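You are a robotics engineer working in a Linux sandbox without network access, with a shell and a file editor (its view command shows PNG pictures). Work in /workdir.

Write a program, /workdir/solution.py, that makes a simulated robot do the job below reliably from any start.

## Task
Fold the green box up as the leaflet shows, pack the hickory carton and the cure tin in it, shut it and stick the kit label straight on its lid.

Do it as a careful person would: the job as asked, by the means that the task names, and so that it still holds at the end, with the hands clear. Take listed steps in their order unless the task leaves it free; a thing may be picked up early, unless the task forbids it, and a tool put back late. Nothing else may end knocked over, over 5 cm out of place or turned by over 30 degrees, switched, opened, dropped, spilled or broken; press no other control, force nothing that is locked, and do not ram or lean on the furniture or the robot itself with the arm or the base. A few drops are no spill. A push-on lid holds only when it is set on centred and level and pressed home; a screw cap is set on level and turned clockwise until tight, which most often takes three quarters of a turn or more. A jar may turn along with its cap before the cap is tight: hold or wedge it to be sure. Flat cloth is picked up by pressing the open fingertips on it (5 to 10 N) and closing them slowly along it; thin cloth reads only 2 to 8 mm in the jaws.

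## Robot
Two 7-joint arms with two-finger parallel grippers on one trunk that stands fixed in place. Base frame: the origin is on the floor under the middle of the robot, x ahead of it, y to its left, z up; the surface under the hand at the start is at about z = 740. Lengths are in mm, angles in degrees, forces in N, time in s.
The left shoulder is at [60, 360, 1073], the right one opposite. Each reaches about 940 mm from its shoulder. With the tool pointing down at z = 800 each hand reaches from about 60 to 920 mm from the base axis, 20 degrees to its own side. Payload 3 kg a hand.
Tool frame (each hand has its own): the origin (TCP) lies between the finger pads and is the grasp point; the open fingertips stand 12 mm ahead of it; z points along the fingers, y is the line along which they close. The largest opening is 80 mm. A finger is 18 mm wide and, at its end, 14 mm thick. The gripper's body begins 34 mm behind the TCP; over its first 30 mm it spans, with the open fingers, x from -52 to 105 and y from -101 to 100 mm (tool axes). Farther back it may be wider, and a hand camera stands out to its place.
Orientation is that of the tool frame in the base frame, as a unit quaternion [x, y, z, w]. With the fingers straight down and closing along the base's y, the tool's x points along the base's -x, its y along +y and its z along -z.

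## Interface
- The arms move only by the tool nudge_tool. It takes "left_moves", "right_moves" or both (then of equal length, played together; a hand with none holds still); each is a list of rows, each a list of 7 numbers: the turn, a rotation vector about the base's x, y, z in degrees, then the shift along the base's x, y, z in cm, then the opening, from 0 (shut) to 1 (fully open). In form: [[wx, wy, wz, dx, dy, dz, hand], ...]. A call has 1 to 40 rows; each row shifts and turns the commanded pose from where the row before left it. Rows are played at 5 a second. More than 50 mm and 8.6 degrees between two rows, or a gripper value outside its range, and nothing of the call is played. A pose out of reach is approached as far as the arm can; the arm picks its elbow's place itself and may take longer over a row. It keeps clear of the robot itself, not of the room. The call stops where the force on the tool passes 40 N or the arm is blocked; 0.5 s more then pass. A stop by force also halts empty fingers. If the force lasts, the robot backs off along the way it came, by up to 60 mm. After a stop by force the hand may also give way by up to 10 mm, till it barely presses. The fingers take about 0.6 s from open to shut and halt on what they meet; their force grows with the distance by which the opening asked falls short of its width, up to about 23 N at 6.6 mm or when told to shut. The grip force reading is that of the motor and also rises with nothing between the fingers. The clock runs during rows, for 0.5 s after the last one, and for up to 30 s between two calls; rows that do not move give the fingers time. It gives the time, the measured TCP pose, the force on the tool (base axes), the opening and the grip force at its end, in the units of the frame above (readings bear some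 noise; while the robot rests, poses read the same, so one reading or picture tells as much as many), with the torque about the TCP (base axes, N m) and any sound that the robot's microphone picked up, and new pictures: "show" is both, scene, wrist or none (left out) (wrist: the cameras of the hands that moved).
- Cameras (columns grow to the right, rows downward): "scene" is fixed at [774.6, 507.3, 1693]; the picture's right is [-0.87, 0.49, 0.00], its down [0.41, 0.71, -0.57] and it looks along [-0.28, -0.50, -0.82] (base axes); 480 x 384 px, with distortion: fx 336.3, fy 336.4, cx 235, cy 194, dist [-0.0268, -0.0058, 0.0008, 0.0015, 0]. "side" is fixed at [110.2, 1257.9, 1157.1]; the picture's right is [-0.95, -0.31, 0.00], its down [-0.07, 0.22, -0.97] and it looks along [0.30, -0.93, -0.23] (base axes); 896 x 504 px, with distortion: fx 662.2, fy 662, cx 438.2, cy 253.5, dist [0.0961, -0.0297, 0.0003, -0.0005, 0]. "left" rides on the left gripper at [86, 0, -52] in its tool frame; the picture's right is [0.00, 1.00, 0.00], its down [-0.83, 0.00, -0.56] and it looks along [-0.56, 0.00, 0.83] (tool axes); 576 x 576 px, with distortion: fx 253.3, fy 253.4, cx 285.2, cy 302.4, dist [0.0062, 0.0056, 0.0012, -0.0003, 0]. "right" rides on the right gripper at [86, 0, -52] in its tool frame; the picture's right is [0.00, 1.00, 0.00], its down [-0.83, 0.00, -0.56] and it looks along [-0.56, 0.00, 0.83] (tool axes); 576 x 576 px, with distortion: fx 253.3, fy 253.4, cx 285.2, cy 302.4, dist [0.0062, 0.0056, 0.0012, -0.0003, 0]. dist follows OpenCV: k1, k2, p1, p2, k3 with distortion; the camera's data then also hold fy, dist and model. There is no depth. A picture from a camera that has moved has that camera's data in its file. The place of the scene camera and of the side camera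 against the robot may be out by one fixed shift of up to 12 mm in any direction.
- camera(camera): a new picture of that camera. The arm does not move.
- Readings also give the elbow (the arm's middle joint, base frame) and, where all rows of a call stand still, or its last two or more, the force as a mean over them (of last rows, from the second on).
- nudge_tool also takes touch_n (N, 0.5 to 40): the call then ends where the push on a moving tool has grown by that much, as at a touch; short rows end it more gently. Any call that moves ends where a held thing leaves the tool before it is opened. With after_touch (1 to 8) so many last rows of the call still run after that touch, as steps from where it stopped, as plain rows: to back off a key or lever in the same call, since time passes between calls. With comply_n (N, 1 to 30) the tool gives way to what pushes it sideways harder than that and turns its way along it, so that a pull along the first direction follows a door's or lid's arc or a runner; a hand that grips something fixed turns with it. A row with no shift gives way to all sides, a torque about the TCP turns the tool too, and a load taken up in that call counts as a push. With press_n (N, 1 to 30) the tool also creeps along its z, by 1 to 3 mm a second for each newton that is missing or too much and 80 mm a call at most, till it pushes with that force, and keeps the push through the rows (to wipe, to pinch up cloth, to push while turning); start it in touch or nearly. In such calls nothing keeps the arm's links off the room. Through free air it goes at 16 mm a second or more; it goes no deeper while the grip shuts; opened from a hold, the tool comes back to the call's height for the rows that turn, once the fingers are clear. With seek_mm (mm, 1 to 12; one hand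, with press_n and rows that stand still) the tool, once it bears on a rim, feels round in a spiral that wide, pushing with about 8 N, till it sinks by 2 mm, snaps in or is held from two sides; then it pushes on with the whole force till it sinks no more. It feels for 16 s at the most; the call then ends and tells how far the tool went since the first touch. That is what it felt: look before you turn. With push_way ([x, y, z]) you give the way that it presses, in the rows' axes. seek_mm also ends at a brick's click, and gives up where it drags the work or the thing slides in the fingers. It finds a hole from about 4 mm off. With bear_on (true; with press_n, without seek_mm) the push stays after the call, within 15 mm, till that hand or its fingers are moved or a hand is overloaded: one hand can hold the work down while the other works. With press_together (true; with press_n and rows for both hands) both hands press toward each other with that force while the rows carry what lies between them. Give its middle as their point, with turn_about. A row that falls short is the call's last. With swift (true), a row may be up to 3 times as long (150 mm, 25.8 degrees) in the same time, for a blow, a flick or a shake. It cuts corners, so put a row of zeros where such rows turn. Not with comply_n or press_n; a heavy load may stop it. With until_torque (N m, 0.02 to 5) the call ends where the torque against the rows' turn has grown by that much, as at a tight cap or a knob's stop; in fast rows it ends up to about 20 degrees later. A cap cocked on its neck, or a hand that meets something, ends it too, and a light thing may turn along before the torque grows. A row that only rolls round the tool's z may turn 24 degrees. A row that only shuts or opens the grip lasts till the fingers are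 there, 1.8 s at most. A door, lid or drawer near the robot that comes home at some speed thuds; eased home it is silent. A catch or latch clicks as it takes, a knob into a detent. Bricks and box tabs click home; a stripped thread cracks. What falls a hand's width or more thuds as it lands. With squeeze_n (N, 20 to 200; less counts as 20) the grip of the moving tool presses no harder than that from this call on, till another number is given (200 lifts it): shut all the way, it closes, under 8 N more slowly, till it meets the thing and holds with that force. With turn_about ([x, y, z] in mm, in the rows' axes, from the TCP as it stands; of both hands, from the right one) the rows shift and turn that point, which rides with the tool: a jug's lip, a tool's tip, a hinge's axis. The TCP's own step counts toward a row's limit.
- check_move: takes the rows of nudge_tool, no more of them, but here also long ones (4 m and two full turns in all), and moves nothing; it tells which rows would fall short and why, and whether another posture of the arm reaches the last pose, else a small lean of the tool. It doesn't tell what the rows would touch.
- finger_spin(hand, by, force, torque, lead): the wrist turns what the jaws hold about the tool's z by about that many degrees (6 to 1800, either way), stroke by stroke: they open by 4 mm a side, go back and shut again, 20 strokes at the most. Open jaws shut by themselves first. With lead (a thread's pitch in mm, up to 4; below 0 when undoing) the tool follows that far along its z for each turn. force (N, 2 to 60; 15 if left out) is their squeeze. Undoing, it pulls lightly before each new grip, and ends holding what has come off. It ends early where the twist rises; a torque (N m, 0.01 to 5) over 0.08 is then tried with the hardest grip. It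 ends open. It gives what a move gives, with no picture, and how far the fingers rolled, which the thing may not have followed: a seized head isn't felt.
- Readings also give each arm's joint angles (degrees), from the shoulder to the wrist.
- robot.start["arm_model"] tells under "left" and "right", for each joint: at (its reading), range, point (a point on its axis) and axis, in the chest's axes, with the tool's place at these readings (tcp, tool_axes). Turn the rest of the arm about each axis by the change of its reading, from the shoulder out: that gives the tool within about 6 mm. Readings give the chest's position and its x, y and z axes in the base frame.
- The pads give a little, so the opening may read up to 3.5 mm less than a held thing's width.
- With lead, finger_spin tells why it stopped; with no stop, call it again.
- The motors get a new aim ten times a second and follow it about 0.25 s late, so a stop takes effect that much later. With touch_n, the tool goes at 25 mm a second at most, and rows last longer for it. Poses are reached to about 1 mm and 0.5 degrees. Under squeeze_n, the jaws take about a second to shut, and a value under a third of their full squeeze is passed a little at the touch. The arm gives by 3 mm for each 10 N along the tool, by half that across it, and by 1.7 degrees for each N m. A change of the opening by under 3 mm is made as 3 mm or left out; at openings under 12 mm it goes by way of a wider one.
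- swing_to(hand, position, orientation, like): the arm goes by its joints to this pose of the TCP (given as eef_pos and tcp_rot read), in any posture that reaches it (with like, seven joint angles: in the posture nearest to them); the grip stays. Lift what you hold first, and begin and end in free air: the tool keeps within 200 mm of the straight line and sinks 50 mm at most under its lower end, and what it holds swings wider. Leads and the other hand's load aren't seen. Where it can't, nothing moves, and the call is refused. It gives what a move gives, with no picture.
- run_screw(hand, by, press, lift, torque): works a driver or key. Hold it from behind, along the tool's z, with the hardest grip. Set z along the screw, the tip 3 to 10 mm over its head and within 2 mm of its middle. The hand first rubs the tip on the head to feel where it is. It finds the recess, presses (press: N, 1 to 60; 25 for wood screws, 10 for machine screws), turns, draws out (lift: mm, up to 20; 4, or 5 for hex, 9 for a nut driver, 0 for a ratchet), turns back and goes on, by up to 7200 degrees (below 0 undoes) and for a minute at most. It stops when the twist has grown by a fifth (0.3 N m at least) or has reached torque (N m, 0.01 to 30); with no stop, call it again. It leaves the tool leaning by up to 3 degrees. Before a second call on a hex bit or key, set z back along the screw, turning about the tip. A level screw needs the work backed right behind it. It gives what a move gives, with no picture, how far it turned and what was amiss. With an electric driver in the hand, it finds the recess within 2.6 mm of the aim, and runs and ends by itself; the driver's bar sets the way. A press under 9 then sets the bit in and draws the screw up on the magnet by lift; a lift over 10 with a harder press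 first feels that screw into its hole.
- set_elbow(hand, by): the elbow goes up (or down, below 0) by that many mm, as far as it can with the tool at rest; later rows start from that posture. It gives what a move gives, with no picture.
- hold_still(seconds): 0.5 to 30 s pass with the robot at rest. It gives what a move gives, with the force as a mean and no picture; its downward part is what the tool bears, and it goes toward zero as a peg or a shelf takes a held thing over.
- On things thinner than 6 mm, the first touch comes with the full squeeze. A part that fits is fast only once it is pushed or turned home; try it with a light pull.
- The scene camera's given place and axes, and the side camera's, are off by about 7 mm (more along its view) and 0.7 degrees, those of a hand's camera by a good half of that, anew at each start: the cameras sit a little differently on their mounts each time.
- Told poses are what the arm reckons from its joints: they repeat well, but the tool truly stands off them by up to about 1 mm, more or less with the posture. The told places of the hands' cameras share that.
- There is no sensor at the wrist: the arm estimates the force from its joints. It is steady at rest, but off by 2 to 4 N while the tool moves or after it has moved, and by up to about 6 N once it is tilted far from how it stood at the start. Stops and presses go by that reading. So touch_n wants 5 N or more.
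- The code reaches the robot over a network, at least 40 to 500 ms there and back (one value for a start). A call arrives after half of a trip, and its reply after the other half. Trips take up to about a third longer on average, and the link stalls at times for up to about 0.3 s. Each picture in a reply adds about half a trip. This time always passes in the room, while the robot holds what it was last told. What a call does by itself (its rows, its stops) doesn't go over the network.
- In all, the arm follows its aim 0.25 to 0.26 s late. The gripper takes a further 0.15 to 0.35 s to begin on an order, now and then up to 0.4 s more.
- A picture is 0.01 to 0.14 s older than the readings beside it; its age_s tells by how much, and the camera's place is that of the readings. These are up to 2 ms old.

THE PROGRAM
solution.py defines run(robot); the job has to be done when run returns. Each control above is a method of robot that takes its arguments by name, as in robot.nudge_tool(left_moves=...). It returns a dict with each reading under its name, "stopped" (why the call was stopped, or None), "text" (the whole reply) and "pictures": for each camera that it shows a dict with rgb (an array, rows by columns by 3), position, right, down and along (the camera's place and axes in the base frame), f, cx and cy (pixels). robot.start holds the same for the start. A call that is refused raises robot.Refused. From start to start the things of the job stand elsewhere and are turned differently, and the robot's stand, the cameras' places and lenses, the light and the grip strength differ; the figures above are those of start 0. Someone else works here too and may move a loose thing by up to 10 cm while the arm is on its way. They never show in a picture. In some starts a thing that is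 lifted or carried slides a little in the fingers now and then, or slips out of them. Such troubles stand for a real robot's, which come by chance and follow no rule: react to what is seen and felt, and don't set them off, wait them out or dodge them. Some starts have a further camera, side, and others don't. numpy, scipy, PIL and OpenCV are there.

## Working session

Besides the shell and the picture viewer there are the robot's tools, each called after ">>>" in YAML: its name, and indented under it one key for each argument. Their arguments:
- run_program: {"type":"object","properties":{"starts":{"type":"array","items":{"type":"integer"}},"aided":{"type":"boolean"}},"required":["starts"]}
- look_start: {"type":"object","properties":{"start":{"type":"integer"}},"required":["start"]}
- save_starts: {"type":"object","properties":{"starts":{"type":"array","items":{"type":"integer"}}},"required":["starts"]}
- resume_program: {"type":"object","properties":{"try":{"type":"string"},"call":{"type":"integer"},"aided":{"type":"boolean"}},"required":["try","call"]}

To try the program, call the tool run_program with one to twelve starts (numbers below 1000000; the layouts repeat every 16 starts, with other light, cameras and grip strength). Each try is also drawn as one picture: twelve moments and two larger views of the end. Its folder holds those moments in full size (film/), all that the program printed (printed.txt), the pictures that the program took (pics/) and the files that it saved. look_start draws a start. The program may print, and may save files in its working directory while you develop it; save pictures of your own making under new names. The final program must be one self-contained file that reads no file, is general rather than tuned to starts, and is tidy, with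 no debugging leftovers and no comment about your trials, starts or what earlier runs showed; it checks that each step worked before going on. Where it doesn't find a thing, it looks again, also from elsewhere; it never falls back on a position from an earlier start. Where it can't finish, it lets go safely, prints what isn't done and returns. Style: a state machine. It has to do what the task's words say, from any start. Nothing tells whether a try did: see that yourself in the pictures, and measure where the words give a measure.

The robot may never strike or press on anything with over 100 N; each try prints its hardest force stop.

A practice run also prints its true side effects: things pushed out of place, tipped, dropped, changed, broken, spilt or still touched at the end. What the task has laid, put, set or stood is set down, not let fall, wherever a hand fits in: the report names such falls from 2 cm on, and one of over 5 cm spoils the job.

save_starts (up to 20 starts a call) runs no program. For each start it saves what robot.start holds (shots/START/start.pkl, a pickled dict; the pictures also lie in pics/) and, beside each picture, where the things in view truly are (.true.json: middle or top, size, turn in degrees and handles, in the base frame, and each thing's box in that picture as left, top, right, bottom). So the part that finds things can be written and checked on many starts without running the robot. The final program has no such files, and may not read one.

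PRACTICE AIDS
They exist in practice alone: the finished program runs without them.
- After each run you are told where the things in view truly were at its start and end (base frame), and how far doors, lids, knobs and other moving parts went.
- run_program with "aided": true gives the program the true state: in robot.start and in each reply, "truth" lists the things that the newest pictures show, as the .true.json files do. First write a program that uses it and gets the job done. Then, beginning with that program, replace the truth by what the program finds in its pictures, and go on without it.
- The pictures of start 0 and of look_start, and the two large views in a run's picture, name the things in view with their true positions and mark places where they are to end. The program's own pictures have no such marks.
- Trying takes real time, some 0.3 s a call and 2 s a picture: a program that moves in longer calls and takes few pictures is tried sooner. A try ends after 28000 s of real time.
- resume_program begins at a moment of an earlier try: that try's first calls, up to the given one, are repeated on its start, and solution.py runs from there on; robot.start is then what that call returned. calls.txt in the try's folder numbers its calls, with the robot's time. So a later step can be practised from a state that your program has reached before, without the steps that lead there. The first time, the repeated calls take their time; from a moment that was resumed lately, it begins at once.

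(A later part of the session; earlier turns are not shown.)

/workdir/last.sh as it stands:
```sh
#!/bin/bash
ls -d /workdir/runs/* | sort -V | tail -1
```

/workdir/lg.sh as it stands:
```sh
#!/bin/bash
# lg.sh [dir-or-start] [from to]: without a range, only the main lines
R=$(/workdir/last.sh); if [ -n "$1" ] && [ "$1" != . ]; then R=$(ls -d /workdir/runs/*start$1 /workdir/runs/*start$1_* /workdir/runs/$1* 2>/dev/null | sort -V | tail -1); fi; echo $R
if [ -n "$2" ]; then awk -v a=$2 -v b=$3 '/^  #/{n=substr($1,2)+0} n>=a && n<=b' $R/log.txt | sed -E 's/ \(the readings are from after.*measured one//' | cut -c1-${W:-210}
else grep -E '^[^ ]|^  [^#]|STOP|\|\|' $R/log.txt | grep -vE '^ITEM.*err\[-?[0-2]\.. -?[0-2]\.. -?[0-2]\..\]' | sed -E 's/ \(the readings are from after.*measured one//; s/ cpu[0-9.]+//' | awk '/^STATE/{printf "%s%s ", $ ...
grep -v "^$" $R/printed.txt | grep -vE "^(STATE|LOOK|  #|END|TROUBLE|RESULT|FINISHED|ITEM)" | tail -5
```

```bash
cd /workdir; cat src/c_vision.py; cat dev/dbg.py
```

```text
# ---------------------------------------------------------------- pictures

def hand_hulls(gap):
    """Convex parts of a hand, in tool axes from the middle of the fingertips."""
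    hulls = [block((-31, 31), (-101, 101), (-112, -45)), block((-52, -31), (-17, 17), (-112, -54)),
             block((-50, 50), (-50, 50), (-290, -112)), block((80, 106), (-14, 14), (-80, -50)),
             block((31, 86), (-7, 7), (-100, -75))]
    for side in (-1, 1):
        inner = side * gap / 2
        hulls.append(block((-9, 9), (inner, inner + side * 14), (-20, 0)))
        hulls.append(np.vstack([block((-9, 9), (inner, inner + side * 15), [-18]),
                                block((-11, 11), (inner, inner + side * 28), [-46])]))
    return hulls


class View:
    """One picture of a hand camera. mount is that camera's turn and shift from its told place."""

    def __init__(self, arms, side, mount):
        shot = arms.reading["pictures"][HAND[side]]
        self.side, self.mount = side, mount
        self.told_eye = vec(*shot["position"]) - Z * TABLE_Z
        self.told_axes = np.array([shot["right"], shot["down"], shot["along"]]).T
        self.focal = vec(shot["f"], shot.get("fy", shot["f"]))
        self.centre = vec(shot["cx"], shot["cy"])
        self.distortion = shot.get("dist", [0] * 5)
        rgb = cv2.GaussianBlur(np.asarray(shot["rgb"], np.float32), (0, 0), 0.7)
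        self.size = rgb.shape[:2]
        self.hidden = self._robot_mask(arms)
        self.rgb, self.table_light = self._balanced(rgb)
        red, green, blue = np.moveaxis(self.rgb, 2, 0)
        self.light = self.rgb.mean(axis=2)
        self.greenness = green - (red + blue) / 2
        self.green = (green - np.maximum(red, blue) > 3 + 0.12 * green) & ~self.hidden

    def _robot_mask(self, arms):
        hulls = []
        for side in SIDES:
            tip, turn, gap = arms.on_table(side)
            parts = [turn.apply(hull) + tip for hull in hand_hulls(gap)]
            if side == self.side:
                hulls += parts[-4:]
            else:
                wrist, elbow = tip - turn.apply(Z) * 230, vec(*arms.reading[HAND[side] + "_elbow"]) - Z * TABLE_Z
                cube = block(*[(-65, 65)] * 3)
                hulls += parts + [cube + spot for spot in np.linspace(wrist, elbow, 6)]
        mask = cv2.dilate(self.paint(hulls), np.ones((15, 15), np.uint8)) > 0
        mask[int(self.centre[1] + 0.8 * self.focal[1]):] = True
        return mask

    def _balanced(self, rgb):
        """The picture with its colour cast taken out, so that the table is grey, and how light that is."""
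        pixels = rgb[::4, ::4][~self.hidden[::4, ::4]]
        top = pixels.max(axis=1)
        grey = pixels[(np.ptp(pixels, axis=1) < 0.2 * top) & (top > 60) & (top < 245)]
        if len(grey) < 200:
            return rgb, 200.0
        cast = np.median(grey / grey.mean(axis=1, keepdims=True), axis=0).astype(np.float32)
        return rgb / cast, float(np.percentile(grey.mean(axis=1), 60))

    @property
    def eye(self):
        return self.told_eye + self.told_axes @ self.mount[3:]

    def project(self, points, limit=1.9):
        """Pixels of table points; those too far off the axis give NaN."""
        axes = self.told_axes @ Rotation.from_rotvec(self.mount[:3], degrees=True).as_matrix()
        seen = (points - self.eye) @ axes
        x, y = np.moveaxis(seen[..., :2] / np.maximum(seen[..., 2:], 1e-3), -1, 0)
        square = np.minimum(x * x + y * y, 4.0)
        k1, k2, p1, p2, k3 = self.distortion
        gain = 1 + square * (k1 + square * (k2 + square * k3))
        gain = np.where((seen[..., 2] > 5) & (np.hypot(x, y) < limit), gain, np.nan)
        bent = np.stack([x * gain + 2 * p1 * x * y + p2 * (square + 2 * x * x),
                         y * gain + 2 * p2 * x * y + p1 * (square + 2 * y * y)], axis=-1)
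        return bent * self.focal + self.centre

    def over_table(self, edge):
        """The pixels that do not look past the table's near edge."""
        spots = (np.dstack(np.meshgrid(*map(np.arange, self.size[::-1]))) - self.centre) / self.focal
        rays = np.dstack([spots, np.ones(self.size)]) @ self.told_axes.T
        return (rays[..., 2] < 0) & ((edge + 8 - self.eye[0]) * rays[..., 2] > -self.eye[2] * rays[..., 0])

    def outline(self, points, outs, tangents):
        """Pixels of outline points, and the outline's outward normals in the picture."""
        pixels = self.project(points)
        normals = unit(self.project(points + tangents) - pixels)[:, ::-1] * vec(1, -1)
        return pixels, normals * np.sign(np.sum(normals * (self.project(points + outs) - pixels), axis=1))[:, None]

    def paint(self, hulls, shrink=1):
        """A mask of convex bodies, at 1/shrink of the picture's size."""
        mask = np.zeros((self.size[0] // shrink, self.size[1] // shrink), np.uint8)
        pixels = (self.project(np.vstack(hulls), limit=8) + 0.5) / shrink - 0.5
        for part in np.split(pixels, np.cumsum([len(hull) for hull in hulls])[:-1]):
            part = part[np.isfinite(part[:, 0])]
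            if len(part) > 2:
                cv2.fillConvexPoly(mask, cv2.convexHull((part * 16).astype(np.int32)), 1, shift=4)
        return mask

    def sample(self, image, pixels):
        """Values of an image at pixels; NaN outside the picture and behind the robot."""
        spots = np.nan_to_num(pixels, nan=-9).astype(np.float32)
        known = np.where(self.hidden, np.nan, image).astype(np.float32)
        return cv2.remap(known, spots, None, cv2.INTER_LINEAR, borderValue=np.nan)


class Plan:
    """A grid over the table, on which pictures are laid out as seen from above."""

    CELL = 4.0
    xs, ys = np.arange(100, 1100, CELL), np.arange(-800, 900, CELL)

    @classmethod
    def layers(cls, views, feature, height):
        grid = np.stack(np.meshgrid(cls.xs, cls.ys, [height], indexing="ij"), axis=-1)[:, :, 0]
        return np.array([view.sample(feature(view), view.project(grid)) for view in views])

    @classmethod
    def votes(cls, views, feature, height):
        """From -1 where no view shows the feature to 1 where all do; 0 where none sees the spot."""
        layers = 2 * cls.layers(views, feature, height) - 1
        return (np.nansum(layers, axis=0) / np.maximum(np.isfinite(layers).sum(axis=0), 1)).astype(np.float32)

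    @classmethod
    def stencil(cls, hulls, yaw, radius):
        size = int(radius / cls.CELL)
        mask = np.zeros((2 * size + 1, 2 * size + 1), np.uint8)
        for hull in hulls:
            cells = rot(Z, yaw).apply(hull)[:, 1::-1] / cls.CELL + size
            cv2.fillConvexPoly(mask, cv2.convexHull((cells * 16).astype(np.int32)), 1, shift=4)
        return mask.astype(np.float32)

    @classmethod
    def cover(cls, hulls):
        """The cells under convex bodies."""
        mask = np.zeros((len(cls.xs), len(cls.ys)), np.uint8)
        for hull in hulls:
            cells = (hull[:, 1::-1] - (cls.ys[0], cls.xs[0])) / cls.CELL
            cv2.fillConvexPoly(mask, cv2.convexHull((cells * 16).astype(np.int32)), 1, shift=4)
        return mask > 0

    @classmethod
    def best_pose(cls, score, yaws):
        """The pose with the highest value among the maps score(yaw), and that value."""
        best = (-np.inf, None)
        for yaw in yaws:
            values = score(yaw)
            i, j = np.unravel_index(np.argmax(values), values.shape)
            if values[i, j] > best[0]:
                best = (values[i, j], vec(cls.xs[i], cls.ys[j], yaw))
        return best[::-1]


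def correlate(image, stencil):
    return cv2.filter2D(image, -1, stencil, borderType=cv2.BORDER_CONSTANT)


# ---------------------------------------------------------------- fitting shapes to pictures

def edge_offsets(view, image, pixels, normals, reach, falling):
    """How far out along each normal the best edge lies, and how steep it is.

    Where falling is set, only a fall of the image's value toward the outside counts.
    """
    steps = np.arange(-reach - 1, reach + 1.1, 0.5)
    line = pixels[:, None] + normals[:, None] * steps[:, None]
    beside = normals[:, None, ::-1] * vec(1.5, -1.5)
    profile = np.mean([view.sample(image, line + k * beside) for k in (-1, 0, 1)], axis=0)
    fall = (profile[:, :-2] - profile[:, 2:])
    fall = np.where(falling[:, None], fall, np.abs(fall))
    seen = np.isfinite(fall).all(axis=1)
    fall = np.nan_to_num(fall)
    peak = 1 + np.argmax((fall * (1 - 0.5 * (steps[1:-1] / reach) ** 2))[:, 1:-1], axis=1)
    before, top, after = (fall[np.arange(len(fall)), peak + k] for k in (-1, 0, 1))
    fine = np.clip((after - before) / np.maximum(2 * (2 * top - before - after), 1e-3), -1, 1)
    return steps[peak + 1] + 0.5 * fine, np.where(seen, top, np.nan)


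def find_edges(shape, view, reach):
    """Match the shape's outline to a view: chosen points, their normals, targets and weights."""
    points, outs, tangents = shape.rims(view.eye)
    pixels, normals = view.outline(points, outs, tangents)
    image, clear, faint = shape.contrast(view, points, outs, tangents)
    chosen = np.flatnonzero((clear | faint) & np.isfinite(normals[:, 0]))
    if len(chosen) == 0:
        return chosen, np.zeros((0, 2)), np.zeros((0, 2)), np.zeros(0)
    pixels, normals, clear = pixels[chosen], normals[chosen], clear[chosen]
    offsets, steepness = edge_offsets(view, image, pixels, normals, reach, clear)
    weights = np.clip(steepness / 3 - 0.5, 0, 1) * np.where(clear, 1, 0.4)
    seen = np.isfinite(weights)
    return chosen[seen], normals[seen], (pixels + normals * offsets[:, None])[seen], weights[seen]


def fit_edges(shape, views, spread, reaches=(8, 5, 3, 3), mounts=()):
    """Move the shape's outline onto the edges in the views; spread is how unsure its state is.

    The camera mounts that are given are fitted along. Returns the share of edge points that agree.
    """
    free = np.flatnonzero(spread)
    knobs = [(shape.state, k) for k in free] + [(mount, k) for mount in mounts for k in range(6)]
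    doubt = np.r_[spread[free], np.tile([0.5, 0.5, 0.5, 4, 4, 4], len(mounts))]
    prior = np.r_[shape.state[free], np.zeros(6 * len(mounts))]

    def misses(matches):
        return np.concatenate([np.sum(normals * (view.project(shape.rims(view.eye)[0][chosen]) - targets), axis=1)
                               for view, (chosen, normals, targets, _) in zip(views, matches)])

    for reach in reaches:
        matches = [find_edges(shape, view, reach) for view in views]
        weights = np.concatenate([match[3] for match in matches])
        miss = np.nan_to_num(misses(matches))
        if len(miss) < 12:
            return 0.0
        slopes = []
        for values, k in knobs:
            values[k] += 0.1
            slopes.append(np.nan_to_num(misses(matches) - miss) / 0.1)
            values[k] -= 0.1
        slopes, change = np.array(slopes).T, np.zeros(len(knobs))
        drift = prior - [values[k] for values, k in knobs]
        for scale in np.geomspace(reach / 2, max(0.7, reach / 6), 6):
            trust = weights / (1 + ((miss + slopes @ change) / scale) ** 2) ** 2
            change = np.linalg.solve(slopes.T @ (slopes * trust[:, None]) + np.diag(4 / doubt ** 2),
                                     4 * drift / doubt ** 2 - slopes.T @ (trust * miss))
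        for (values, k), delta in zip(knobs, change):
            values[k] += delta
    return float(np.mean((np.abs(miss + slopes @ change) < 1.5) & (weights > 0.1)))


def mismatch_with(views, feature, shrink=3):
    """A function that tells how badly convex bodies cover a feature: 0 is best, 1 is worst."""
    def small(mask):
        return cv2.resize(mask.astype(np.float32), None, fx=1 / shrink, fy=1 / shrink, interpolation=cv2.INTER_AREA)

    wanted = [(small(feature(view) & ~view.hidden), small(~view.hidden)) for view in views]

    def mismatch(hulls):
        shared = either = 1e-6
        for view, (mask, known) in zip(views, wanted):
            painted = view.paint(hulls, shrink) * known
            shared += np.minimum(painted, mask).sum()
            either += np.maximum(painted, mask).sum()
        return 1 - shared / either

    return mismatch


def descend(cost, state, steps, rounds=4):
    """Lower cost() by changing state in place, one entry at a time, in steps that shrink."""
    best = cost()
    for scale in 0.5 ** np.arange(rounds):
        for _ in range(4):
            before = best
            for k in np.flatnonzero(steps):
                for step in (steps[k] * scale, -steps[k] * scale):
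                    while True:
                        state[k] += step
                        value = cost()
                        if value > best - 1e-5:
                            state[k] -= step
                            break
                        best = value
            if best == before:
                break
    return best


def find_blank(views):
    """The flat blank, searched for all over the table; None if it is not there."""
    votes = Plan.votes(views, lambda view: view.green, CARD)
    hulls = Box.flat(TABLE).hulls()
    pose, score = Plan.best_pose(lambda yaw: correlate(votes, Plan.stencil(hulls, yaw, 340)), range(-180, 180, 4))
    return Box.flat(pose) if score > 0.5 * Plan.stencil(hulls, 0, 340).sum() else None


def edge_support(box, views, crease):
    """How much steeper the pictures are along a panel's outline than beside it."""
    total = 0.0
    for view in views:
        points, outs, tangents = box.rims(view.eye)
        own = RIM_OWNER == SLOT[crease]
        points, outs, tangents = points[own], outs[own], tangents[own]
        image, clear, faint = box.contrast(view, points, outs, tangents)
        pixels, normals = view.outline(points, outs, tangents)
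        shows = (clear | faint) & np.isfinite(normals[:, 0])
        if shows.any():
            steepness = edge_offsets(view, image, pixels[shows], normals[shows], 1, clear[shows])[1]
            total += np.nansum(np.clip(steepness / 5, 0, 1) - 0.5)
    return total


def follow_box(box, views, worked=()):
    """Bring the box up to date from the views; the creases in worked may stand at any angle.

    Returns the share of its outline that the pictures confirm.
    """
    mismatch = mismatch_with(views, lambda view: view.green)
    loose = np.array([crease not in box.firm for crease in SLOT])
    spread = np.r_[10, 10, 5, 5.0 * loose]

    def cost():
        return mismatch(box.hulls())

    def scan(crease, step):
        costs = {}
        for angle in np.arange(-42 * (crease == "lid" or crease[0] == "front ear"), 111, step):
            box[crease] = angle
            costs[angle] = cost() - 5e-4 * edge_support(box, views, crease) * (step < 5)
        box[crease] = min(costs, key=costs.get)

    def settle():
        descend(cost, box.state, (16, 16, 6), 3)
        for crease in worked:
            scan(crease, 6)
        descend(cost, box.state, np.r_[4, 4, 2, 4.0 * loose * [crease in LARGE_CREASES for crease in SLOT]], 2)
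        fit_edges(box, views, spread, (6, 4))
        for crease in worked:
            if crease not in LARGE_CREASES:
                scan(crease, 3)
        return fit_edges(box, views, spread, (4, 3, 3))

    expected = box.state.copy()
    agreement = settle()
    if agreement < 0.55:
        box.state[:] = expected
        costs = {}
        for offset in block(range(-120, 121, 40), range(-120, 121, 40), range(-45, 46, 15)):
            box.state[:3] = expected[:3] + offset
            costs[tuple(box.pose)] = cost()
        box.state[:3] = min(costs, key=costs.get)
        agreement = settle()
    if agreement < 0.5:
        box.state[:] = expected
    return agreement


def is_bare_table(view):
    slope = np.hypot(*np.gradient(np.log(cv2.GaussianBlur(view.light, (0, 0), 1.2) + 10)))
    smooth = cv2.dilate(slope, np.ones((3, 3), np.uint8)) < 0.035
    return smooth & (np.ptp(view.rgb, axis=2) < 6 + 0.1 * view.light) & (view.light > 0.42 * view.table_light)


def find_table_edge(views):
    """The x of the table's near edge."""
    votes = Plan.votes(views, lambda view: is_bare_table(view) | view.green, 0)
    profile = votes[:, np.abs(Plan.ys - 100) < 450].mean(axis=1)
    rise = np.convolve(profile, np.r_[np.ones(12), -np.ones(12)], "same")
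    return float(Plan.xs[12 + np.argmax(rise[12:len(rise) // 2])]) - Plan.CELL


def find_label(views, edge):
    """The label on its dark feeder; None if it is not there."""
    def stencil(yaw):
        label = Plan.stencil([slab(LABEL_WIDTH - 8, LABEL_LENGTH - 8, 0, 0)], yaw, 120)
        rest = Plan.stencil([FEEDER], yaw, 120) * (1 - Plan.stencil([slab(LABEL_WIDTH, LABEL_LENGTH, 0, 0)], yaw, 120))
        return (rest / rest.sum() - label / label.sum()) / 2

    votes = Plan.votes(views, lambda view: (view.light < 0.6 * view.table_light) & ~view.green, FEEDER_HEIGHT)
    votes[Plan.xs < edge] = -1
    pose, score = Plan.best_pose(lambda yaw: correlate(votes, stencil(yaw)), range(-180, 180, 5))
    if score < 0.6:
        return None
    label = Label(pose, FEEDER_HEIGHT)
    return label if fit_edges(label, views, vec(8, 8, 5, 2), (6, 4, 3, 3)) > 0.6 else None


def find_item(item, views, edge, base=0.0):
    """How the item lies on the table, flat or on its side; None if it is not seen."""
    def stencil(size, yaw):
        top = Plan.stencil([slab(size[0], size[1], 0, 0)], yaw, 110)
        ring = Plan.stencil([slab(size[0] + 44, size[1] + 44, 0, 0)], yaw, 110) - top
        return (top / top.sum() - ring / ring.sum()) / 2

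    length, width, height = item.size
    coloured, found = {view: item.colour(view) & view.over_table(edge) for view in views}, []
    for size in ((length, width, height), (length, height, width)):
        votes = Plan.votes(views, coloured.get, base + size[2])
        pose, score = Plan.best_pose(lambda yaw: correlate(votes, stencil(size, yaw)), range(-90, 90, 10))
        if score < 0.45:
            continue
        near = [placed(pose, slab(size[0] + 50, size[1] + 50, base, base + 60))]
        mismatch = mismatch_with(views, lambda view: solid(coloured[view]) & (view.paint(near) > 0), 1)
        shape = slab(size[0], size[1], base, base + size[2])
        found.append((descend(lambda: mismatch([placed(pose, shape)]), pose, (3, 3, 4), 3), Lie(pose, size)))
    worst, lie = min(found, key=lambda entry: entry[0], default=(1, None))
    return lie if worst < 0.4 else None


def lies_in_box(item, views, pose):
    """Whether the item shows in the open box at this pose, and nowhere on or beside its walls."""
    inside = near = 0
    for view in views:
        coloured = ndimage.binary_opening(item.colour(view) & view.over_table(pose[0] - 80) & ~view.hidden)
        inside += (coloured * view.paint([placed(pose, slab(2 * WALL_U, 2 * HALF_V, 0, 56))])).sum()
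        near += (coloured * view.paint([placed(pose, slab(2 * WALL_U + 30, 2 * HALF_V + 30, 0, 100))])).sum()
    return inside > max(400, 0.9 * near)


def solid(mask):
    """The mask with the print on a thing filled in."""
    return ndimage.binary_fill_holes(cv2.morphologyEx(mask.astype(np.uint8), cv2.MORPH_CLOSE, np.ones((5, 5), np.uint8)))


class Room:
    """How far each spot is from the nearest thing that stands up from the table, or from what was not seen."""

    def __init__(self, views, edge, low_things, tall_things):
        bare = (np.nan_to_num(Plan.layers(views, is_bare_table, 0)) > 0.9).any(axis=0)
        bare |= ndimage.binary_dilation(Plan.cover(low_things), iterations=5)
        bare[Plan.xs < edge + 20] = True
        taken = ndimage.binary_opening(~bare, np.ones((2, 2))) | Plan.cover(tall_things)
        self.distance = (ndimage.distance_transform_edt(~taken) - ndimage.distance_transform_edt(taken)) * Plan.CELL

    def clearance(self, points):
        cells = (points[..., :2] - (Plan.xs[0], Plan.ys[0])) / Plan.CELL
        return ndimage.map_coordinates(self.distance, np.moveaxis(cells, -1, 0), order=1, mode="nearest")


# ================================================================ DEBUG LAYER
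import os as _os, pickle as _pk, sys as _sys, time as _time, base64 as _b64, zlib as _zl, traceback as _tb
np.set_printoptions(precision=1, suppress=True, linewidth=250, formatter={'float': lambda x: '%.0f' % x})
_log = open('log.txt', 'w')
def print(*a):
    _log.write(' '.join(str(x) for x in a)+'\n'); _log.flush()
_NAMES = {'front': 'front wall', 'back': 'back wall', 'lid': 'lid', 'tuck': 'tuck flap', 'outer': 'outer wall', 'rim': 'wall top', 'inner': 'inner wall', 'front ear': 'front ear', 'back ear': 'back ear', 'wing': 'lid wing'}
_SH = {'front': 'F', 'back': 'B', 'lid': 'lid', 'tuck': 'tk', 'outer': 'O', 'rim': 'T', 'inner': 'I', 'front ear': 'fe', 'back ear': 'be', 'wing': 'w'}
def _tn(c): return 'green box '+(_NAMES[c] if isinstance(c, str) else HAND[c[1]]+' '+_NAMES[c[0]])
def _sh(c): return _SH[c] if isinstance(c, str) else HAND[c[1]][0].upper()+_SH[c[0]]
class _D: n = 0; job = None; truth = {}; fresh = {}; looks = 0; reading = None
def _where():
    f = _sys._getframe(2); out = []
    while f and f.f_code.co_name != 'run':
        if f.f_code.co_name not in ('both', 'one', 'sided', 'press', 'ease_in', 'call', '<lambda>', '<dictcomp>') and not f.f_code.co_name.startswith('_'): out.append('%s:%d' % (f.f_code.co_name, f.f_lineno))
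        f = f.f_back
    return out[0] if out else ''
class _Spy:
    def __init__(s, robot): s.r = robot; s.start = robot.start; s.Refused = robot.Refused
    def __getattr__(s, name):
        def call(**kw):
            _D.n += 1; r = getattr(s.r, name)(**kw)
            if name != 'nudge_tool':
                print('  #%d %s %s' % (_D.n, name, r['text'][:150].replace('\n', ' / ') if name == 'check_move' else (np.array(kw['like']), np.array(r[kw['hand']+'_joint angles'])) if name == 'swing_to' else '')); return r
            _D.fresh = {t['name']: t for t in r.get('truth') or []}; _D.truth.update(_D.fresh); a = _D.job.arms; old = a.reading; a.reading = _D.reading = r
            t = '  #%d %s t=%.0f' % (_D.n, _where(), r['time_s'])
            for side in SIDES:
                if HAND[side]+'_moves' in kw: t += ' | %s%s F%s g%.1f' % (HAND[side][0], np.array2string(a.at(side).tip, formatter={'float': lambda x: '%.1f' % x}), a.force(side), a.gap(side))
            a.reading = old
            if r['stopped']: t += ' TOUCH' if 'as much as was asked' in r['stopped'] else ' STOP: '+str(r['stopped'])[:200]
            extra = [l for l in r['text'].split('\n') if not l.startswith(('left_', 'right_', 'time_s', 'chest', 'left joints', 'right joints', 'stops so far')) and l.strip() and l != r['stopped']]
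            if 'out of reach' in r['text'] or 'blocked' in r['text'] or any(r[h+'_joint angles'][5] < 18 or r[h+'_joint angles'][3] > 160 or abs(r[h+'_joint angles'][2]) > 75 for h in ('left', 'right') if h+'_moves' in kw): t += ' J%s%s' % (np.array(r['left_joint angles']), np.array(r['right_joint angles']))
            if extra: t += ' || '+' / '.join(extra)[:250]
            b = _D.fresh.get('green box')
            if b:
                t += ' ## '+' '.join('%s=%.0f' % (_sh(c), _D.fresh[_tn(c)]['now']) for c in SLOT if _tn(c) in _D.fresh and 1.5 < abs(_D.fresh[_tn(c)]['now']) and not (abs(_D.fresh[_tn(c)]['now']-90) < 1.5 and c[0] in ('outer', 'rim', 'inner', 'front ear', 'back ear')))
                t += ' box%s y%.0f' % (local(a.frame, vec(*b['centre']))[:2], wrap(b['yaw']-a.frame[2])) + (' tilt%d' % b['tilt'] if b['tilt'] else '')
            l = _D.fresh.get('kit label')
            if l and _where().startswith(('peel', 'lay', 'press_on', 'face_l')): t += ' label%s y%.1f t%d' % (np.array2string(local(a.frame, vec(*l['centre']))-Z*740, formatter={'float': lambda x: '%.1f' % x}), wrap(l['yaw']-a.frame[2]), l['tilt'])
            print(t); return r
        return call
def _pack_reading(r):
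    r = {k: v for k, v in r.items() if k != 'arm_model'}
    r['pictures'] = {k: dict(p, rgb=cv2.imencode('.png', np.asarray(p['rgb']))[1]) for k, p in r['pictures'].items()}
    return r
_follow = follow_box
def follow_box(box, views, worked=(), **kw):
    prior = box.state.copy(); t0 = _time.process_time(); q = _follow(box, views, worked, **kw); T = _D.fresh; _D.looks += 1
    _pk.dump(dict(reading=_pack_reading(_D.reading), prior=prior, worked=list(worked), mounts=_D.job.mounts, result=box.state.copy(), firm=box.firm, truth=dict(_D.truth), kw=kw), open('look%03d.pkl' % _D.n, 'wb'))
    t = 'LOOK #%d q=%.2f %s cpu%.1f' % (_D.n, q, box.pose, _time.process_time()-t0)
    if 'green box' in T: t += ' err[%.1f %.1f %.1f]' % (*(box.pose[:2]-T['green box']['centre'][:2]), wrap(box.pose[2]-T['green box']['yaw']))
    for c in SLOT:
        tr = T.get(_tn(c), {}).get('now')
        if (abs(box[c]) > 3 or abs(tr or 0) > 3) and not (abs(box[c]-90) < 4 and abs((tr or 90)-90) < 4 and not isinstance(c, str)): t += ' %s=%.0f' % (_sh(c), box[c])+('(%.0f)' % tr if tr is not None and abs(tr-box[c]) > 3 else '')
    print(t)
    if CHEAT and 'green box' in T:
        for c in SLOT:
            if _tn(c) in T and abs(T[_tn(c)]['now']-box[c]) > 6: box[c] = T[_tn(c)]['now']
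        if np.linalg.norm(box.pose[:2]-T['green box']['centre'][:2]) > 4: box.state[:3] = (*T['green box']['centre'][:2], T['green box']['yaw'])
        return 1
    return q
_find_item = find_item
def find_item(item, views, *a, **k):
    lie = _find_item(item, views, *a, **k); T = _D.truth.get(item.name)
    if len(a) > 1 or not lie: _pk.dump(dict(reading=_pack_reading(_D.reading), mounts=_D.job.mounts, args=a, item=item.name), open('item%03d.pkl' % _D.n, 'wb'))
    print('ITEM', item.name, lie and (lie.pose, lie.size[2]), T and lie and 'err[%.1f %.1f %.1f]' % (*(lie.pose[:2]-T['centre'][:2]), wrap(lie.pose[2]-T['yaw'], 180))); return lie
def _save_job(job, name):
    d = {k: v for k, v in job.__dict__.items() if k not in ('arms', 'views', 'visits', 'taken_from')}
    d['box'] = job.box and job.box.state; d['firm'] = job.box and job.box.firm; d['label'] = job.label and job.label.state; d['room'] = job.room and np.clip(job.room.distance, -60, 120).round().astype(np.int8)
    d['lies'] = {i.name: l and tuple(l) for i, l in job.lies.items()}; d['packed'] = [i.name for i in job.packed]; d['asked'] = job.arms.asked_gap; d['state'] = name; d['n'] = _D.n
    open('state%03d.bin' % _D.n, 'wb').write(_b64.b64encode(_zl.compress(_pk.dumps(d))))
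def _load_job(job, blob):
    d = _pk.loads(_zl.decompress(_b64.b64decode(blob))); N = {i.name: i for i in ITEMS}
    job.arms.asked_gap = d.pop('asked'); name = d.pop('state'); _D.n = d.pop('n'); job.__dict__.update(d); job.fresh = False
    job.box = Box(d['box']); job.box.firm = job.__dict__.pop('firm', set()); job.label = Label(d['label'][:3], d['label'][3]); job.room = Room.__new__(Room); job.room.distance = d['room'].astype(float)
    job.lies = {N[k]: Lie(*l) for k, l in d['lies'].items()}; job.packed = {N[k] for k in d['packed']}
    return getattr(job, FIRST or name)
class _End(BaseException): pass
def _wrap_state(name):
    f = getattr(Job, name)
    def g(self):
        if name == STOP_AT: raise _End
        _save_job(self, name); print('STATE %s #%d t=%.0f' % (name, _D.n, self.arms.reading['time_s']))
        try: return f(self)
        except Trouble as e:
            print('TROUBLE', name, e); _D.troubles = getattr(_D, 'troubles', 0)+1
            if _D.troubles > MAX_TROUBLE: raise _End
            raise
    g.__name__ = name; g.__doc__ = f.__doc__; setattr(Job, name, g)
for _n, _f in list(vars(Job).items()):
    if callable(_f) and (_f.__doc__ or 'A')[0].islower() and not _n.startswith('_'): _wrap_state(_n)
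def run(robot):
    job = _D.job = Job(_Spy(robot))
    try: job.run(_load_job(job, BLOB) if BLOB else None)
    except _End: print('END')
    except Exception: print(_tb.format_exc())
    T = _D.truth
    if 'green box' in T and 'kit label' in T:
        p = vec(*T['green box']['centre'][:2], T['green box']['yaw']); print('RESULT', *['%s%s y%.0f t%d;' % (n, local(p, vec(*T[n]['centre']))-Z*740, wrap(T[n]['yaw']-p[2], 180 if n != 'kit label' else 360), T[n]['tilt']) for n in ('kit label', 'cure tin', 'hickory carton') if n in T], *['%s=%.0f' % (_sh(c), T[_tn(c)]['now']) for c in SLOT if _tn(c) in T and abs(T[_tn(c)]['now']-90) > 4])
    print('FINISHED #%d t=%.0f' % (_D.n, job.arms.reading['time_s']))
```

```bash
cd /workdir; W=260 ./lg.sh 133 160 232
```

```text
/workdir/runs/110_start133
  #160 raise_side_flap:1189 t=384 | r[59.1 -65.4 42.5] F[3 -2 12] g2.9 J[-7 19 1 144 66 44 -66][32 30 15 129 -1 16 -45] ## F=90 B=53 LO=9 LT=4 LI=4 Lfe=80 Lbe=72 Rfe=81 Rbe=75 box[-2 1] y0
  #161 raise_side_flap:1190 t=387 | l[-62.0 -5.9 130.0] F[-2 -1 0] g80.0 ## F=89 LT=7 LI=6 Rfe=81 Rbe=75 box[-2 3] y0
  #162 raise_side_flap:1191 t=390 | l[-194.4 -22.9 169.3] F[1 -2 -0] g80.0 ## F=89 B=54 LO=40 Lfe=85 Rfe=81 Rbe=75 box[-2 2] y0
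  #163 unpinch:1019 t=394 | r[217.7 -102.2 126.4] F[-0 1 0] g45.2 ## LO=40 Lfe=80 Lbe=72 Rfe=81 Rbe=75 box[-2 2] y0
STATE raise_sides #163 t=394
  #164 snap:1455 t=398 | l[-249.7 20.1 359.7] F[1 -1 1] g80.0 | r[250.3 21.6 360.1] F[2 0 1] g80.0 ## LO=40 Lfe=80 Lbe=72 Rfe=81 Rbe=75 box[-2 2] y0
LOOK #164 q=0.74 [501 122 -90] cpu0.4 err[-1.1 -0.2 0.4] F=86 B=54 lid=7 LO=43(40) Lfe=84(80) Lbe=76(72) Rfe=80 Rbe=79(75)
  #165 pinch_front_wall:1034 t=401 | l[-60.4 -70.1 82.1] F[1 -2 1] g56.0 J[16 7 11 155 30 15 -92][9 -11 11 127 24 59 -82] ## F=85 B=54 lid=8 LO=40 Lfe=80 Lbe=72 Rfe=81 Rbe=75 box[-0 1] y-0
  #166 pinch_front_wall:1036 t=404 | l[-60.3 -68.0 42.2] F[-0 -2 1] g56.0 J[14 15 14 153 34 9 -96][9 -11 11 127 24 59 -82] ## F=85 B=54 lid=8 LO=40 Lfe=80 Lbe=72 Rfe=81 Rbe=75 box[-0 1] y-0
  #167 pinch_front_wall:1037 t=404 | l[-59.2 -66.7 41.1] F[-1 -2 0] g56.0 J[14 16 13 153 34 9 -96][9 -11 11 127 24 59 -82] ## F=85 B=54 lid=8 LO=40 Lfe=80 Lbe=72 Rfe=81 Rbe=75 box[-0 1] y-0
  #168 pinch:1011 t=406 | l[-58.9 -66.4 41.4] F[1 -0 0] g2.9 J[14 16 14 153 35 9 -97][9 -11 11 127 24 59 -82] ## F=89 B=54 lid=8 LO=39 Lfe=86 Lbe=72 Rfe=81 Rbe=75 box[-2 1] y1
  #169 carry_box:1044 t=407 | l[-60.4 -66.9 45.7] F[1 1 -2] g2.9 J[14 15 14 153 34 10 -96][9 -11 11 127 24 59 -82] ## F=88 B=54 lid=8 LO=39 Lfe=83 Lbe=72 Rfe=81 Rbe=75 box[-4 1] y1 tilt2
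  #170 carry_box:1046 t=409 | l[-60.5 -66.2 46.7] F[2 -1 -1] g2.9 J[3 12 13 156 36 12 -110][9 -11 11 127 24 59 -82] ## F=88 B=54 lid=8 LO=38 Lfe=83 Lbe=72 Rfe=81 Rbe=75 box[-4 1] y0 tilt2
  #171 carry_box:1047 t=410 | l[-60.0 -66.3 42.0] F[0 -0 -1] g2.9 J[2 13 15 156 38 10 -111][9 -11 11 127 24 59 -82] ## F=89 B=54 lid=8 LO=38 Lfe=85 Lbe=72 Rfe=81 Rbe=75 box[-3 1] y0
  #172 raise_side_flap:1184 t=414 | r[243.9 -34.4 39.8] F[2 1 -1] g80.0 ## F=89 B=54 LO=38 Lfe=85 Lbe=72 Rfe=81 box[-3 1] y0
  #173 raise_side_flap:1186 t=416 | l[-59.8 -55.3 95.9] F[1 -1 -1] g2.9 ## F=66 LO=38 Lfe=80 Lbe=72 Rfe=81 Rbe=75 box[-3 6] y0 tilt24
  #174 raise_side_flap:1187 t=417 | r[195.4 -35.2 39.2] F[4 -0 -1] g80.0 ## F=66 LO=38 Lfe=80 Lbe=72 Rfe=81 Rbe=75 box[-3 6] y0 tilt24
  #175 raise_side_flap:1188 t=419 | l[-59.9 -66.5 42.9] F[0 -1 1] g2.9 J[2 13 14 156 37 11 -110][18 30 22 128 93 21 -54] ## F=89 LO=38 Lfe=85 Lbe=72 RO=8 RT=4 RI=3 Rfe=81 Rbe=75 box[-4 1] y0 tilt1
  #176 raise_side_flap:1189 t=420 | l[-60.0 -66.2 40.7] F[1 -4 16] g2.9 J[2 13 14 156 37 10 -110][18 30 22 128 93 21 -54] ## F=90 LO=38 Lfe=86 Lbe=72 RO=8 RT=4 RI=3 Rfe=81 Rbe=75 box[-4 1] y0
  #177 raise_side_flap:1190 t=423 | r[62.3 -5.3 129.6] F[4 -1 2] g80.0 ## F=90 LO=38 Lfe=86 Lbe=72 RO=86 RT=8 RI=7 Rbe=87 box[-4 2] y1
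  #178 raise_side_flap:1191 t=426 | r[194.8 -22.6 168.6] F[2 0 -1] g80.0 ## F=90 B=54 LO=38 Lfe=86 Lbe=72 RO=38 Rfe=86 box[-4 2] y0
  #179 unpinch:1019 t=430 | l[-217.3 -102.1 126.6] F[2 -2 -1] g45.2 J[-11 -10 -2 164 20 30 -120][21 11 18 134 59 25 -14] ## LO=38 Lfe=80 Lbe=72 RO=38 Rfe=81 Rbe=75 box[-4 1] y0
STATE raise_sides #179 t=430
  #180 snap:1455 t=434 | l[-249.9 19.0 359.5] F[2 -2 -0] g80.0 | r[249.8 20.1 360.5] F[1 0 -1] g80.0 ## LO=38 Lfe=80 Lbe=72 Rbe=75 box[-4 1] y0
LOOK #180 q=0.70 [500 208 -90] cpu0.4 err[-0.8 -1.1 0.4] F=85 B=54 lid=8 LO=41 Lfe=84(80) Lbe=76(72) RO=39 Rfe=80 Rbe=80(75)
STATE roll_right #180 t=434
  #181 hold_by_tuck:1263 t=437 | l[-30.8 182.6 198.9] F[0 -0 0] g64.1 ## B=54 lid=8 LO=38 Lbe=72 Rbe=75 box[-1 1] y-0
  #182 pinch:1011 t=439 | l[-30.5 182.7 199.4] F[0 0 1] g2.9 ## B=54 lid=10 tk=10 LO=38 Lbe=72 Rbe=75 box[1 5] y1 tilt1
  #183 hold_by_tuck:1267 t=442 | l[-30.2 97.8 225.9] F[-1 0 2] g2.9 ## B=72 lid=12 tk=2 LO=38 Lfe=80 Lbe=72 Rbe=75 box[1 -3] y1
  #184 hold_by_tuck:1268 t=443 | l[-30.1 98.9 225.5] F[-2 0 7] g2.9 ## B=71 lid=13 tk=2 LO=38 Lfe=80 Lbe=72 Rbe=75 box[1 -3] y1
  #185 curl_side_flap:1215 t=447 | r[242.1 -27.3 54.0] F[12 -4 8] g40.9 J[1 9 12 121 -1 54 -77][22 24 16 136 23 13 13] ## B=71 lid=15 Lbe=72 RO=40 Rfe=81 Rbe=75 box[-4 -1] y-0
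  #186 curl_side_flap:1216 t=449 | r[141.6 -27.5 106.7] F[4 1 1] g41.8 ## F=82 B=70 lid=16 RO=87 RT=5 RI=4 Rbe=88 box[-1 -2] y1
  #187 curl_side_flap:1217 t=451 | r[103.2 -27.7 89.1] F[5 -1 4] g42.0 ## F=82 B=70 lid=16 RO=92 RT=38 RI=14 Rfe=100 Rbe=98 box[-1 -2] y-0
  #188 roll:1692 t=454 | l[-29.7 37.9 225.0] F[-3 -3 8] g2.9 ## F=82 B=82 lid=20 RT=42 RI=13 Rfe=92 Rbe=92 box[-0 -2] y-0
  #189 seat_side_wall:1231 t=456 | r[90.7 -27.5 34.7] F[1 1 4] g42.3 ## F=83 B=83 lid=19 RO=88 RT=76 RI=62 box[1 -2] y-0
  #190 play:1229 t=459 | r[105.0 -27.1 28.6] F[1 -0 -1] g13.6 STOP: stopped in row 9 (right hand): the held thing left the tool; the commanded pose is now the measured one ## F=84 B=83 lid=19 RT=69 RI=109 box[-0 -1] y-0
  #191 play:1229 t=460 | r[105.3 -27.8 29.2] F[4 -1 1] g10.4 ## F=84 B=84 lid=19 RT=67 RI=111 box[1 -1] y-0
  #192 seat_side_wall:1239 t=462 | r[104.7 -26.9 23.8] F[8 -5 22] g11.0 ## F=84 B=84 lid=19 RT=69 RI=109 box[1 -1] y-0
  #193 play:1229 t=464 | r[104.5 -27.3 24.0] F[4 -2 11] g13.9 ## F=84 B=84 lid=19 RT=69 RI=110 box[1 -1] y-0
  #194 seat_side_wall:1241 t=465 | r[104.5 -27.3 24.0] F[4 -1 15] g13.9 ## F=84 B=84 lid=19 RT=69 RI=110 box[1 -1] y-0
  #195 play:1229 t=468 | r[105.0 -29.4 23.9] F[-0 1 7] g15.4 ## F=84 B=84 lid=19 RT=70 RI=107 box[-0 -0] y-1
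  #196 play:1229 t=470 | r[106.5 -29.4 24.1] F[2 -1 2] g9.6 STOP: stopped in row 4 (right hand): the held thing left the tool; the commanded pose is now the measured one ## F=84 B=84 lid=19 RT=69 RI=111 box[2 -0] y-0
  #197 seat_side_wall:1239 t=472 | r[105.7 -28.7 23.2] F[8 -8 23] g10.7 ## F=84 B=84 lid=19 RT=76 RI=103 box[2 -0] y-0
  #198 play:1229 t=473 | r[105.7 -29.0 23.2] F[1 -7 10] g13.6 ## F=84 B=84 lid=19 RT=76 RI=103 box[2 -0] y-0
  #199 seat_side_wall:1241 t=475 | r[105.3 -28.6 22.8] F[3 -8 16] g13.6 || heard: click, click ## F=87 B=84 lid=18 RT=80 RI=100 box[2 -0] y-0
  #200 roll:1699 t=478 | l[-29.2 115.7 222.7] F[4 1 4] g2.9 ## F=88 B=85 lid=-11 RT=80 RI=99 box[1 -0] y-0
  #201 leave_side_wall:1248 t=480 | r[107.2 -28.6 25.9] F[2 0 0] g27.5 ## F=88 B=85 lid=-11 RT=80 RI=99 box[1 1] y1
  #202 leave_side_wall:1249 t=482 | r[220.2 -39.9 169.3] F[1 -1 1] g27.5 ## B=85 lid=-10 Lbe=73 RT=80 RI=99 box[1 1] y1
  #203 unpinch:1019 t=486 | l[-231.1 127.1 302.1] F[1 -2 0] g45.2 ## F=88 B=85 lid=-6 RT=80 RI=99 box[1 1] y1
STATE roll_right #203 t=486
  #204 snap:1455 t=490 | l[-249.9 20.7 360.1] F[-1 -1 -0] g80.0 | r[250.1 18.9 360.6] F[0 -1 -0] g79.8 ## lid=-6 Lbe=73 RT=80 RI=99 box[1 1] y1
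LOOK #204 q=0.64 [500 206 -89] cpu0.5 err[-1.5 -1.2 0.2] F=88 B=86 lid=-8 LO=26 LI=-3(1) Lfe=84 Lbe=77(73) RT=90(80) RI=90(99)
  #205 swing_to (array([26, 10, 8, 122, 0, 50, -70]), array([43, -6, -12, 122, 20, 54, -70]))
STATE roll_left #205 t=491
  #206 pinch_front_wall:1034 t=495 | r[60.1 -67.7 82.7] F[1 -2 1] g55.7 ## F=88 B=85 lid=-6 Lfe=80 Lbe=73 RT=80 RI=99 box[-1 2] y-0
  #207 pinch_front_wall:1036 t=498 | r[60.2 -67.0 42.3] F[1 -0 1] g55.7 ## F=88 B=85 lid=-6 Lfe=80 Lbe=73 RT=80 RI=99 box[-1 2] y-0
  #208 pinch_front_wall:1037 t=499 | r[60.2 -67.1 41.3] F[2 -2 2] g55.7 ## F=88 B=85 lid=-6 Lfe=80 Lbe=73 RT=80 RI=99 box[-1 2] y-0
  #209 pinch:1011 t=501 | r[60.2 -66.8 41.9] F[1 -0 2] g2.9 ## F=89 B=86 lid=-6 Lfe=80 Lbe=72 RT=80 RI=99 box[-1 1] y-0
  #210 carry_box:1044 t=502 | r[59.4 -66.6 45.1] F[2 0 -1] g2.9 ## F=89 B=86 lid=-6 Lfe=80 Lbe=72 RT=80 RI=99 box[-2 -0] y-0 tilt2
  #211 carry_box:1046 t=504 | r[60.0 -66.9 47.0] F[1 -0 -2] g2.9 J[-18 -11 -2 125 19 74 -116][42 28 6 129 13 17 -55] ## F=89 B=86 lid=-6 Lfe=80 Lbe=72 RT=80 RI=99 box[-1 -1] y0 tilt2
  #212 carry_box:1047 t=505 | r[60.1 -66.0 42.0] F[1 -0 2] g2.9 J[-18 -11 -2 125 19 74 -116][41 29 7 129 13 16 -55] ## F=89 B=86 lid=-6 Lfe=80 Lbe=72 RT=80 RI=99 box[-1 1] y0
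  #213 roll:1687 t=506 | r[60.0 -65.7 41.3] F[2 -3 10] g2.9 J[-18 -11 -2 125 19 74 -116][41 29 7 129 13 15 -56] ## F=89 B=86 lid=-6 Lfe=80 Lbe=72 RT=80 RI=99 box[-1 2] y0
  #214 curl_side_flap:1215 t=510 | l[-240.4 -28.6 51.6] F[-1 -1 -0] g42.0 ## F=89 LO=18 Lfe=80 Lbe=72 RT=80 RI=99 box[-1 2] y0
  #215 curl_side_flap:1216 t=512 | l[-142.7 -28.4 107.8] F[-1 -2 -0] g42.0 ## F=90 LO=18 Lfe=80 Lbe=72 RT=80 RI=99 box[-1 2] y0
  #216 curl_side_flap:1217 t=514 | l[-103.9 -28.7 88.6] F[-1 -2 2] g42.0 ## F=90 LO=18 Lfe=80 Lbe=72 RT=80 RI=99 box[-1 2] y0
  #217 seat_side_wall:1231 t=517 | l[-91.6 -28.7 34.4] F[-0 0 -1] g42.0 J[23 18 -2 148 4 14 18][41 29 7 128 13 15 -56] ## F=90 LO=18 Lfe=84 Lbe=72 RT=80 RI=99 box[-1 2] y0
  #218 play:1229 t=519 | l[-105.8 -28.1 29.6] F[2 -2 -0] g14.2 J[35 20 -14 146 -9 18 30][41 29 7 128 14 15 -56] ## F=90 LO=18 Lfe=87 Lbe=72 RT=80 RI=99 box[-1 2] y0
  #219 play:1229 t=520 | l[-105.1 -28.9 28.4] F[3 -2 -2] g10.1 J[21 19 -2 148 3 13 16][41 29 7 128 13 15 -56] ## F=90 LO=18 Lfe=87 Lbe=72 RT=80 RI=99 box[-1 2] y0
  #220 seat_side_wall:1239 t=523 | l[-105.4 -27.2 15.4] F[-4 -5 22] g10.1 J[20 22 -1 147 4 11 15][40 29 7 128 14 16 -56] ## F=91 LO=18 Lfe=86 Lbe=72 RT=80 RI=99 box[-1 2] y0
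  #221 play:1229 t=524 | l[-105.2 -27.6 15.6] F[-2 0 10] g14.2 J[20 22 -2 148 3 11 15][41 29 7 128 14 16 -56] ## F=91 LO=18 Lfe=88 Lbe=72 RT=80 RI=99 box[-1 1] y0
  #222 seat_side_wall:1241 t=526 | l[-105.1 -27.2 15.4] F[-3 -3 18] g14.2 J[20 22 -2 147 3 11 15][40 29 7 128 14 16 -56] ## F=91 LO=18 Lfe=88 Lbe=73 RT=80 RI=99 box[-1 1] y0
  #223 leave_side_wall:1248 t=528 | l[-105.1 -29.4 18.6] F[-0 -1 -2] g28.1 J[22 21 -2 148 3 11 16][41 29 7 128 13 16 -56] ## F=90 LO=18 Lfe=84 Lbe=73 RT=80 RI=99 box[-1 1] y0
  #224 leave_side_wall:1249 t=530 | l[-220.2 -40.5 169.9] F[3 -1 -3] g28.1 ## F=90 B=87 Lfe=84 RT=80 RI=99 box[-1 1] y0
  #225 unpinch:1019 t=533 | r[217.9 -101.1 125.9] F[-1 -2 -0] g45.2 ## LO=18 Lfe=84 Lbe=73 RT=80 RI=99 box[-1 1] y0
STATE roll_left #225 t=533
  #226 snap:1455 t=537 | l[-250.3 19.3 359.9] F[0 -2 -0] g79.8 | r[250.0 19.9 359.8] F[1 -1 0] g80.0 ## lid=-6 Lbe=73 RT=80 RI=99 box[-1 1] y0
LOOK #226 q=0.51 [502 120 -90] cpu0.8 err[1.1 -0.9 0.1] F=90 B=90 lid=-10(-6) LO=-20 LT=90(1) LI=90(1) Lbe=90(73) RT=90(80) RI=90(99)
  #227 swing_to (array([-10, 10, 8, 131, 0, 50, -97]), array([-8, -16, -1, 130, 21, 69, -107]))
STATE raise_sides #227 t=540
  #228 pinch_front_wall:1034 t=544 | r[60.3 -68.8 81.5] F[3 -1 1] g56.0 ## F=90 B=87 lid=-6 Lfe=84 Lbe=73 RT=80 RI=99 box[-1 -1] y-0
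  #229 pinch_front_wall:1036 t=546 | r[60.0 -67.0 42.5] F[2 -1 1] g56.0 J[-8 -16 -1 130 21 69 -107][36 29 11 129 6 16 -50] ## F=90 B=87 lid=-6 Lfe=84 Lbe=73 RT=80 RI=99 box[-1 -1] y-0
  #230 pinch_front_wall:1037 t=547 | r[60.5 -65.3 42.6] F[2 -1 -0] g56.0 J[-8 -16 -1 130 21 69 -107][36 29 11 128 6 16 -50] ## F=90 B=87 lid=-6 Lfe=84 Lbe=73 RT=80 RI=99 box[-1 -1] y-0
  #231 pinch:1011 t=548 | r[60.3 -66.8 42.5] F[2 -1 -1] g2.9 J[-8 -16 -1 130 21 69 -107][36 29 11 128 6 16 -50] ## F=90 B=87 lid=-6 Lfe=83 Lbe=73 RT=80 RI=99 box[-1 -0] y-0
  #232 raise_side_flap:1184 t=552 | l[-243.5 -34.9 40.2] F[1 -3 1] g79.8 ## F=90 B=87 LO=18 Lfe=83 RT=80 RI=99 box[-1 -0] y-0
```

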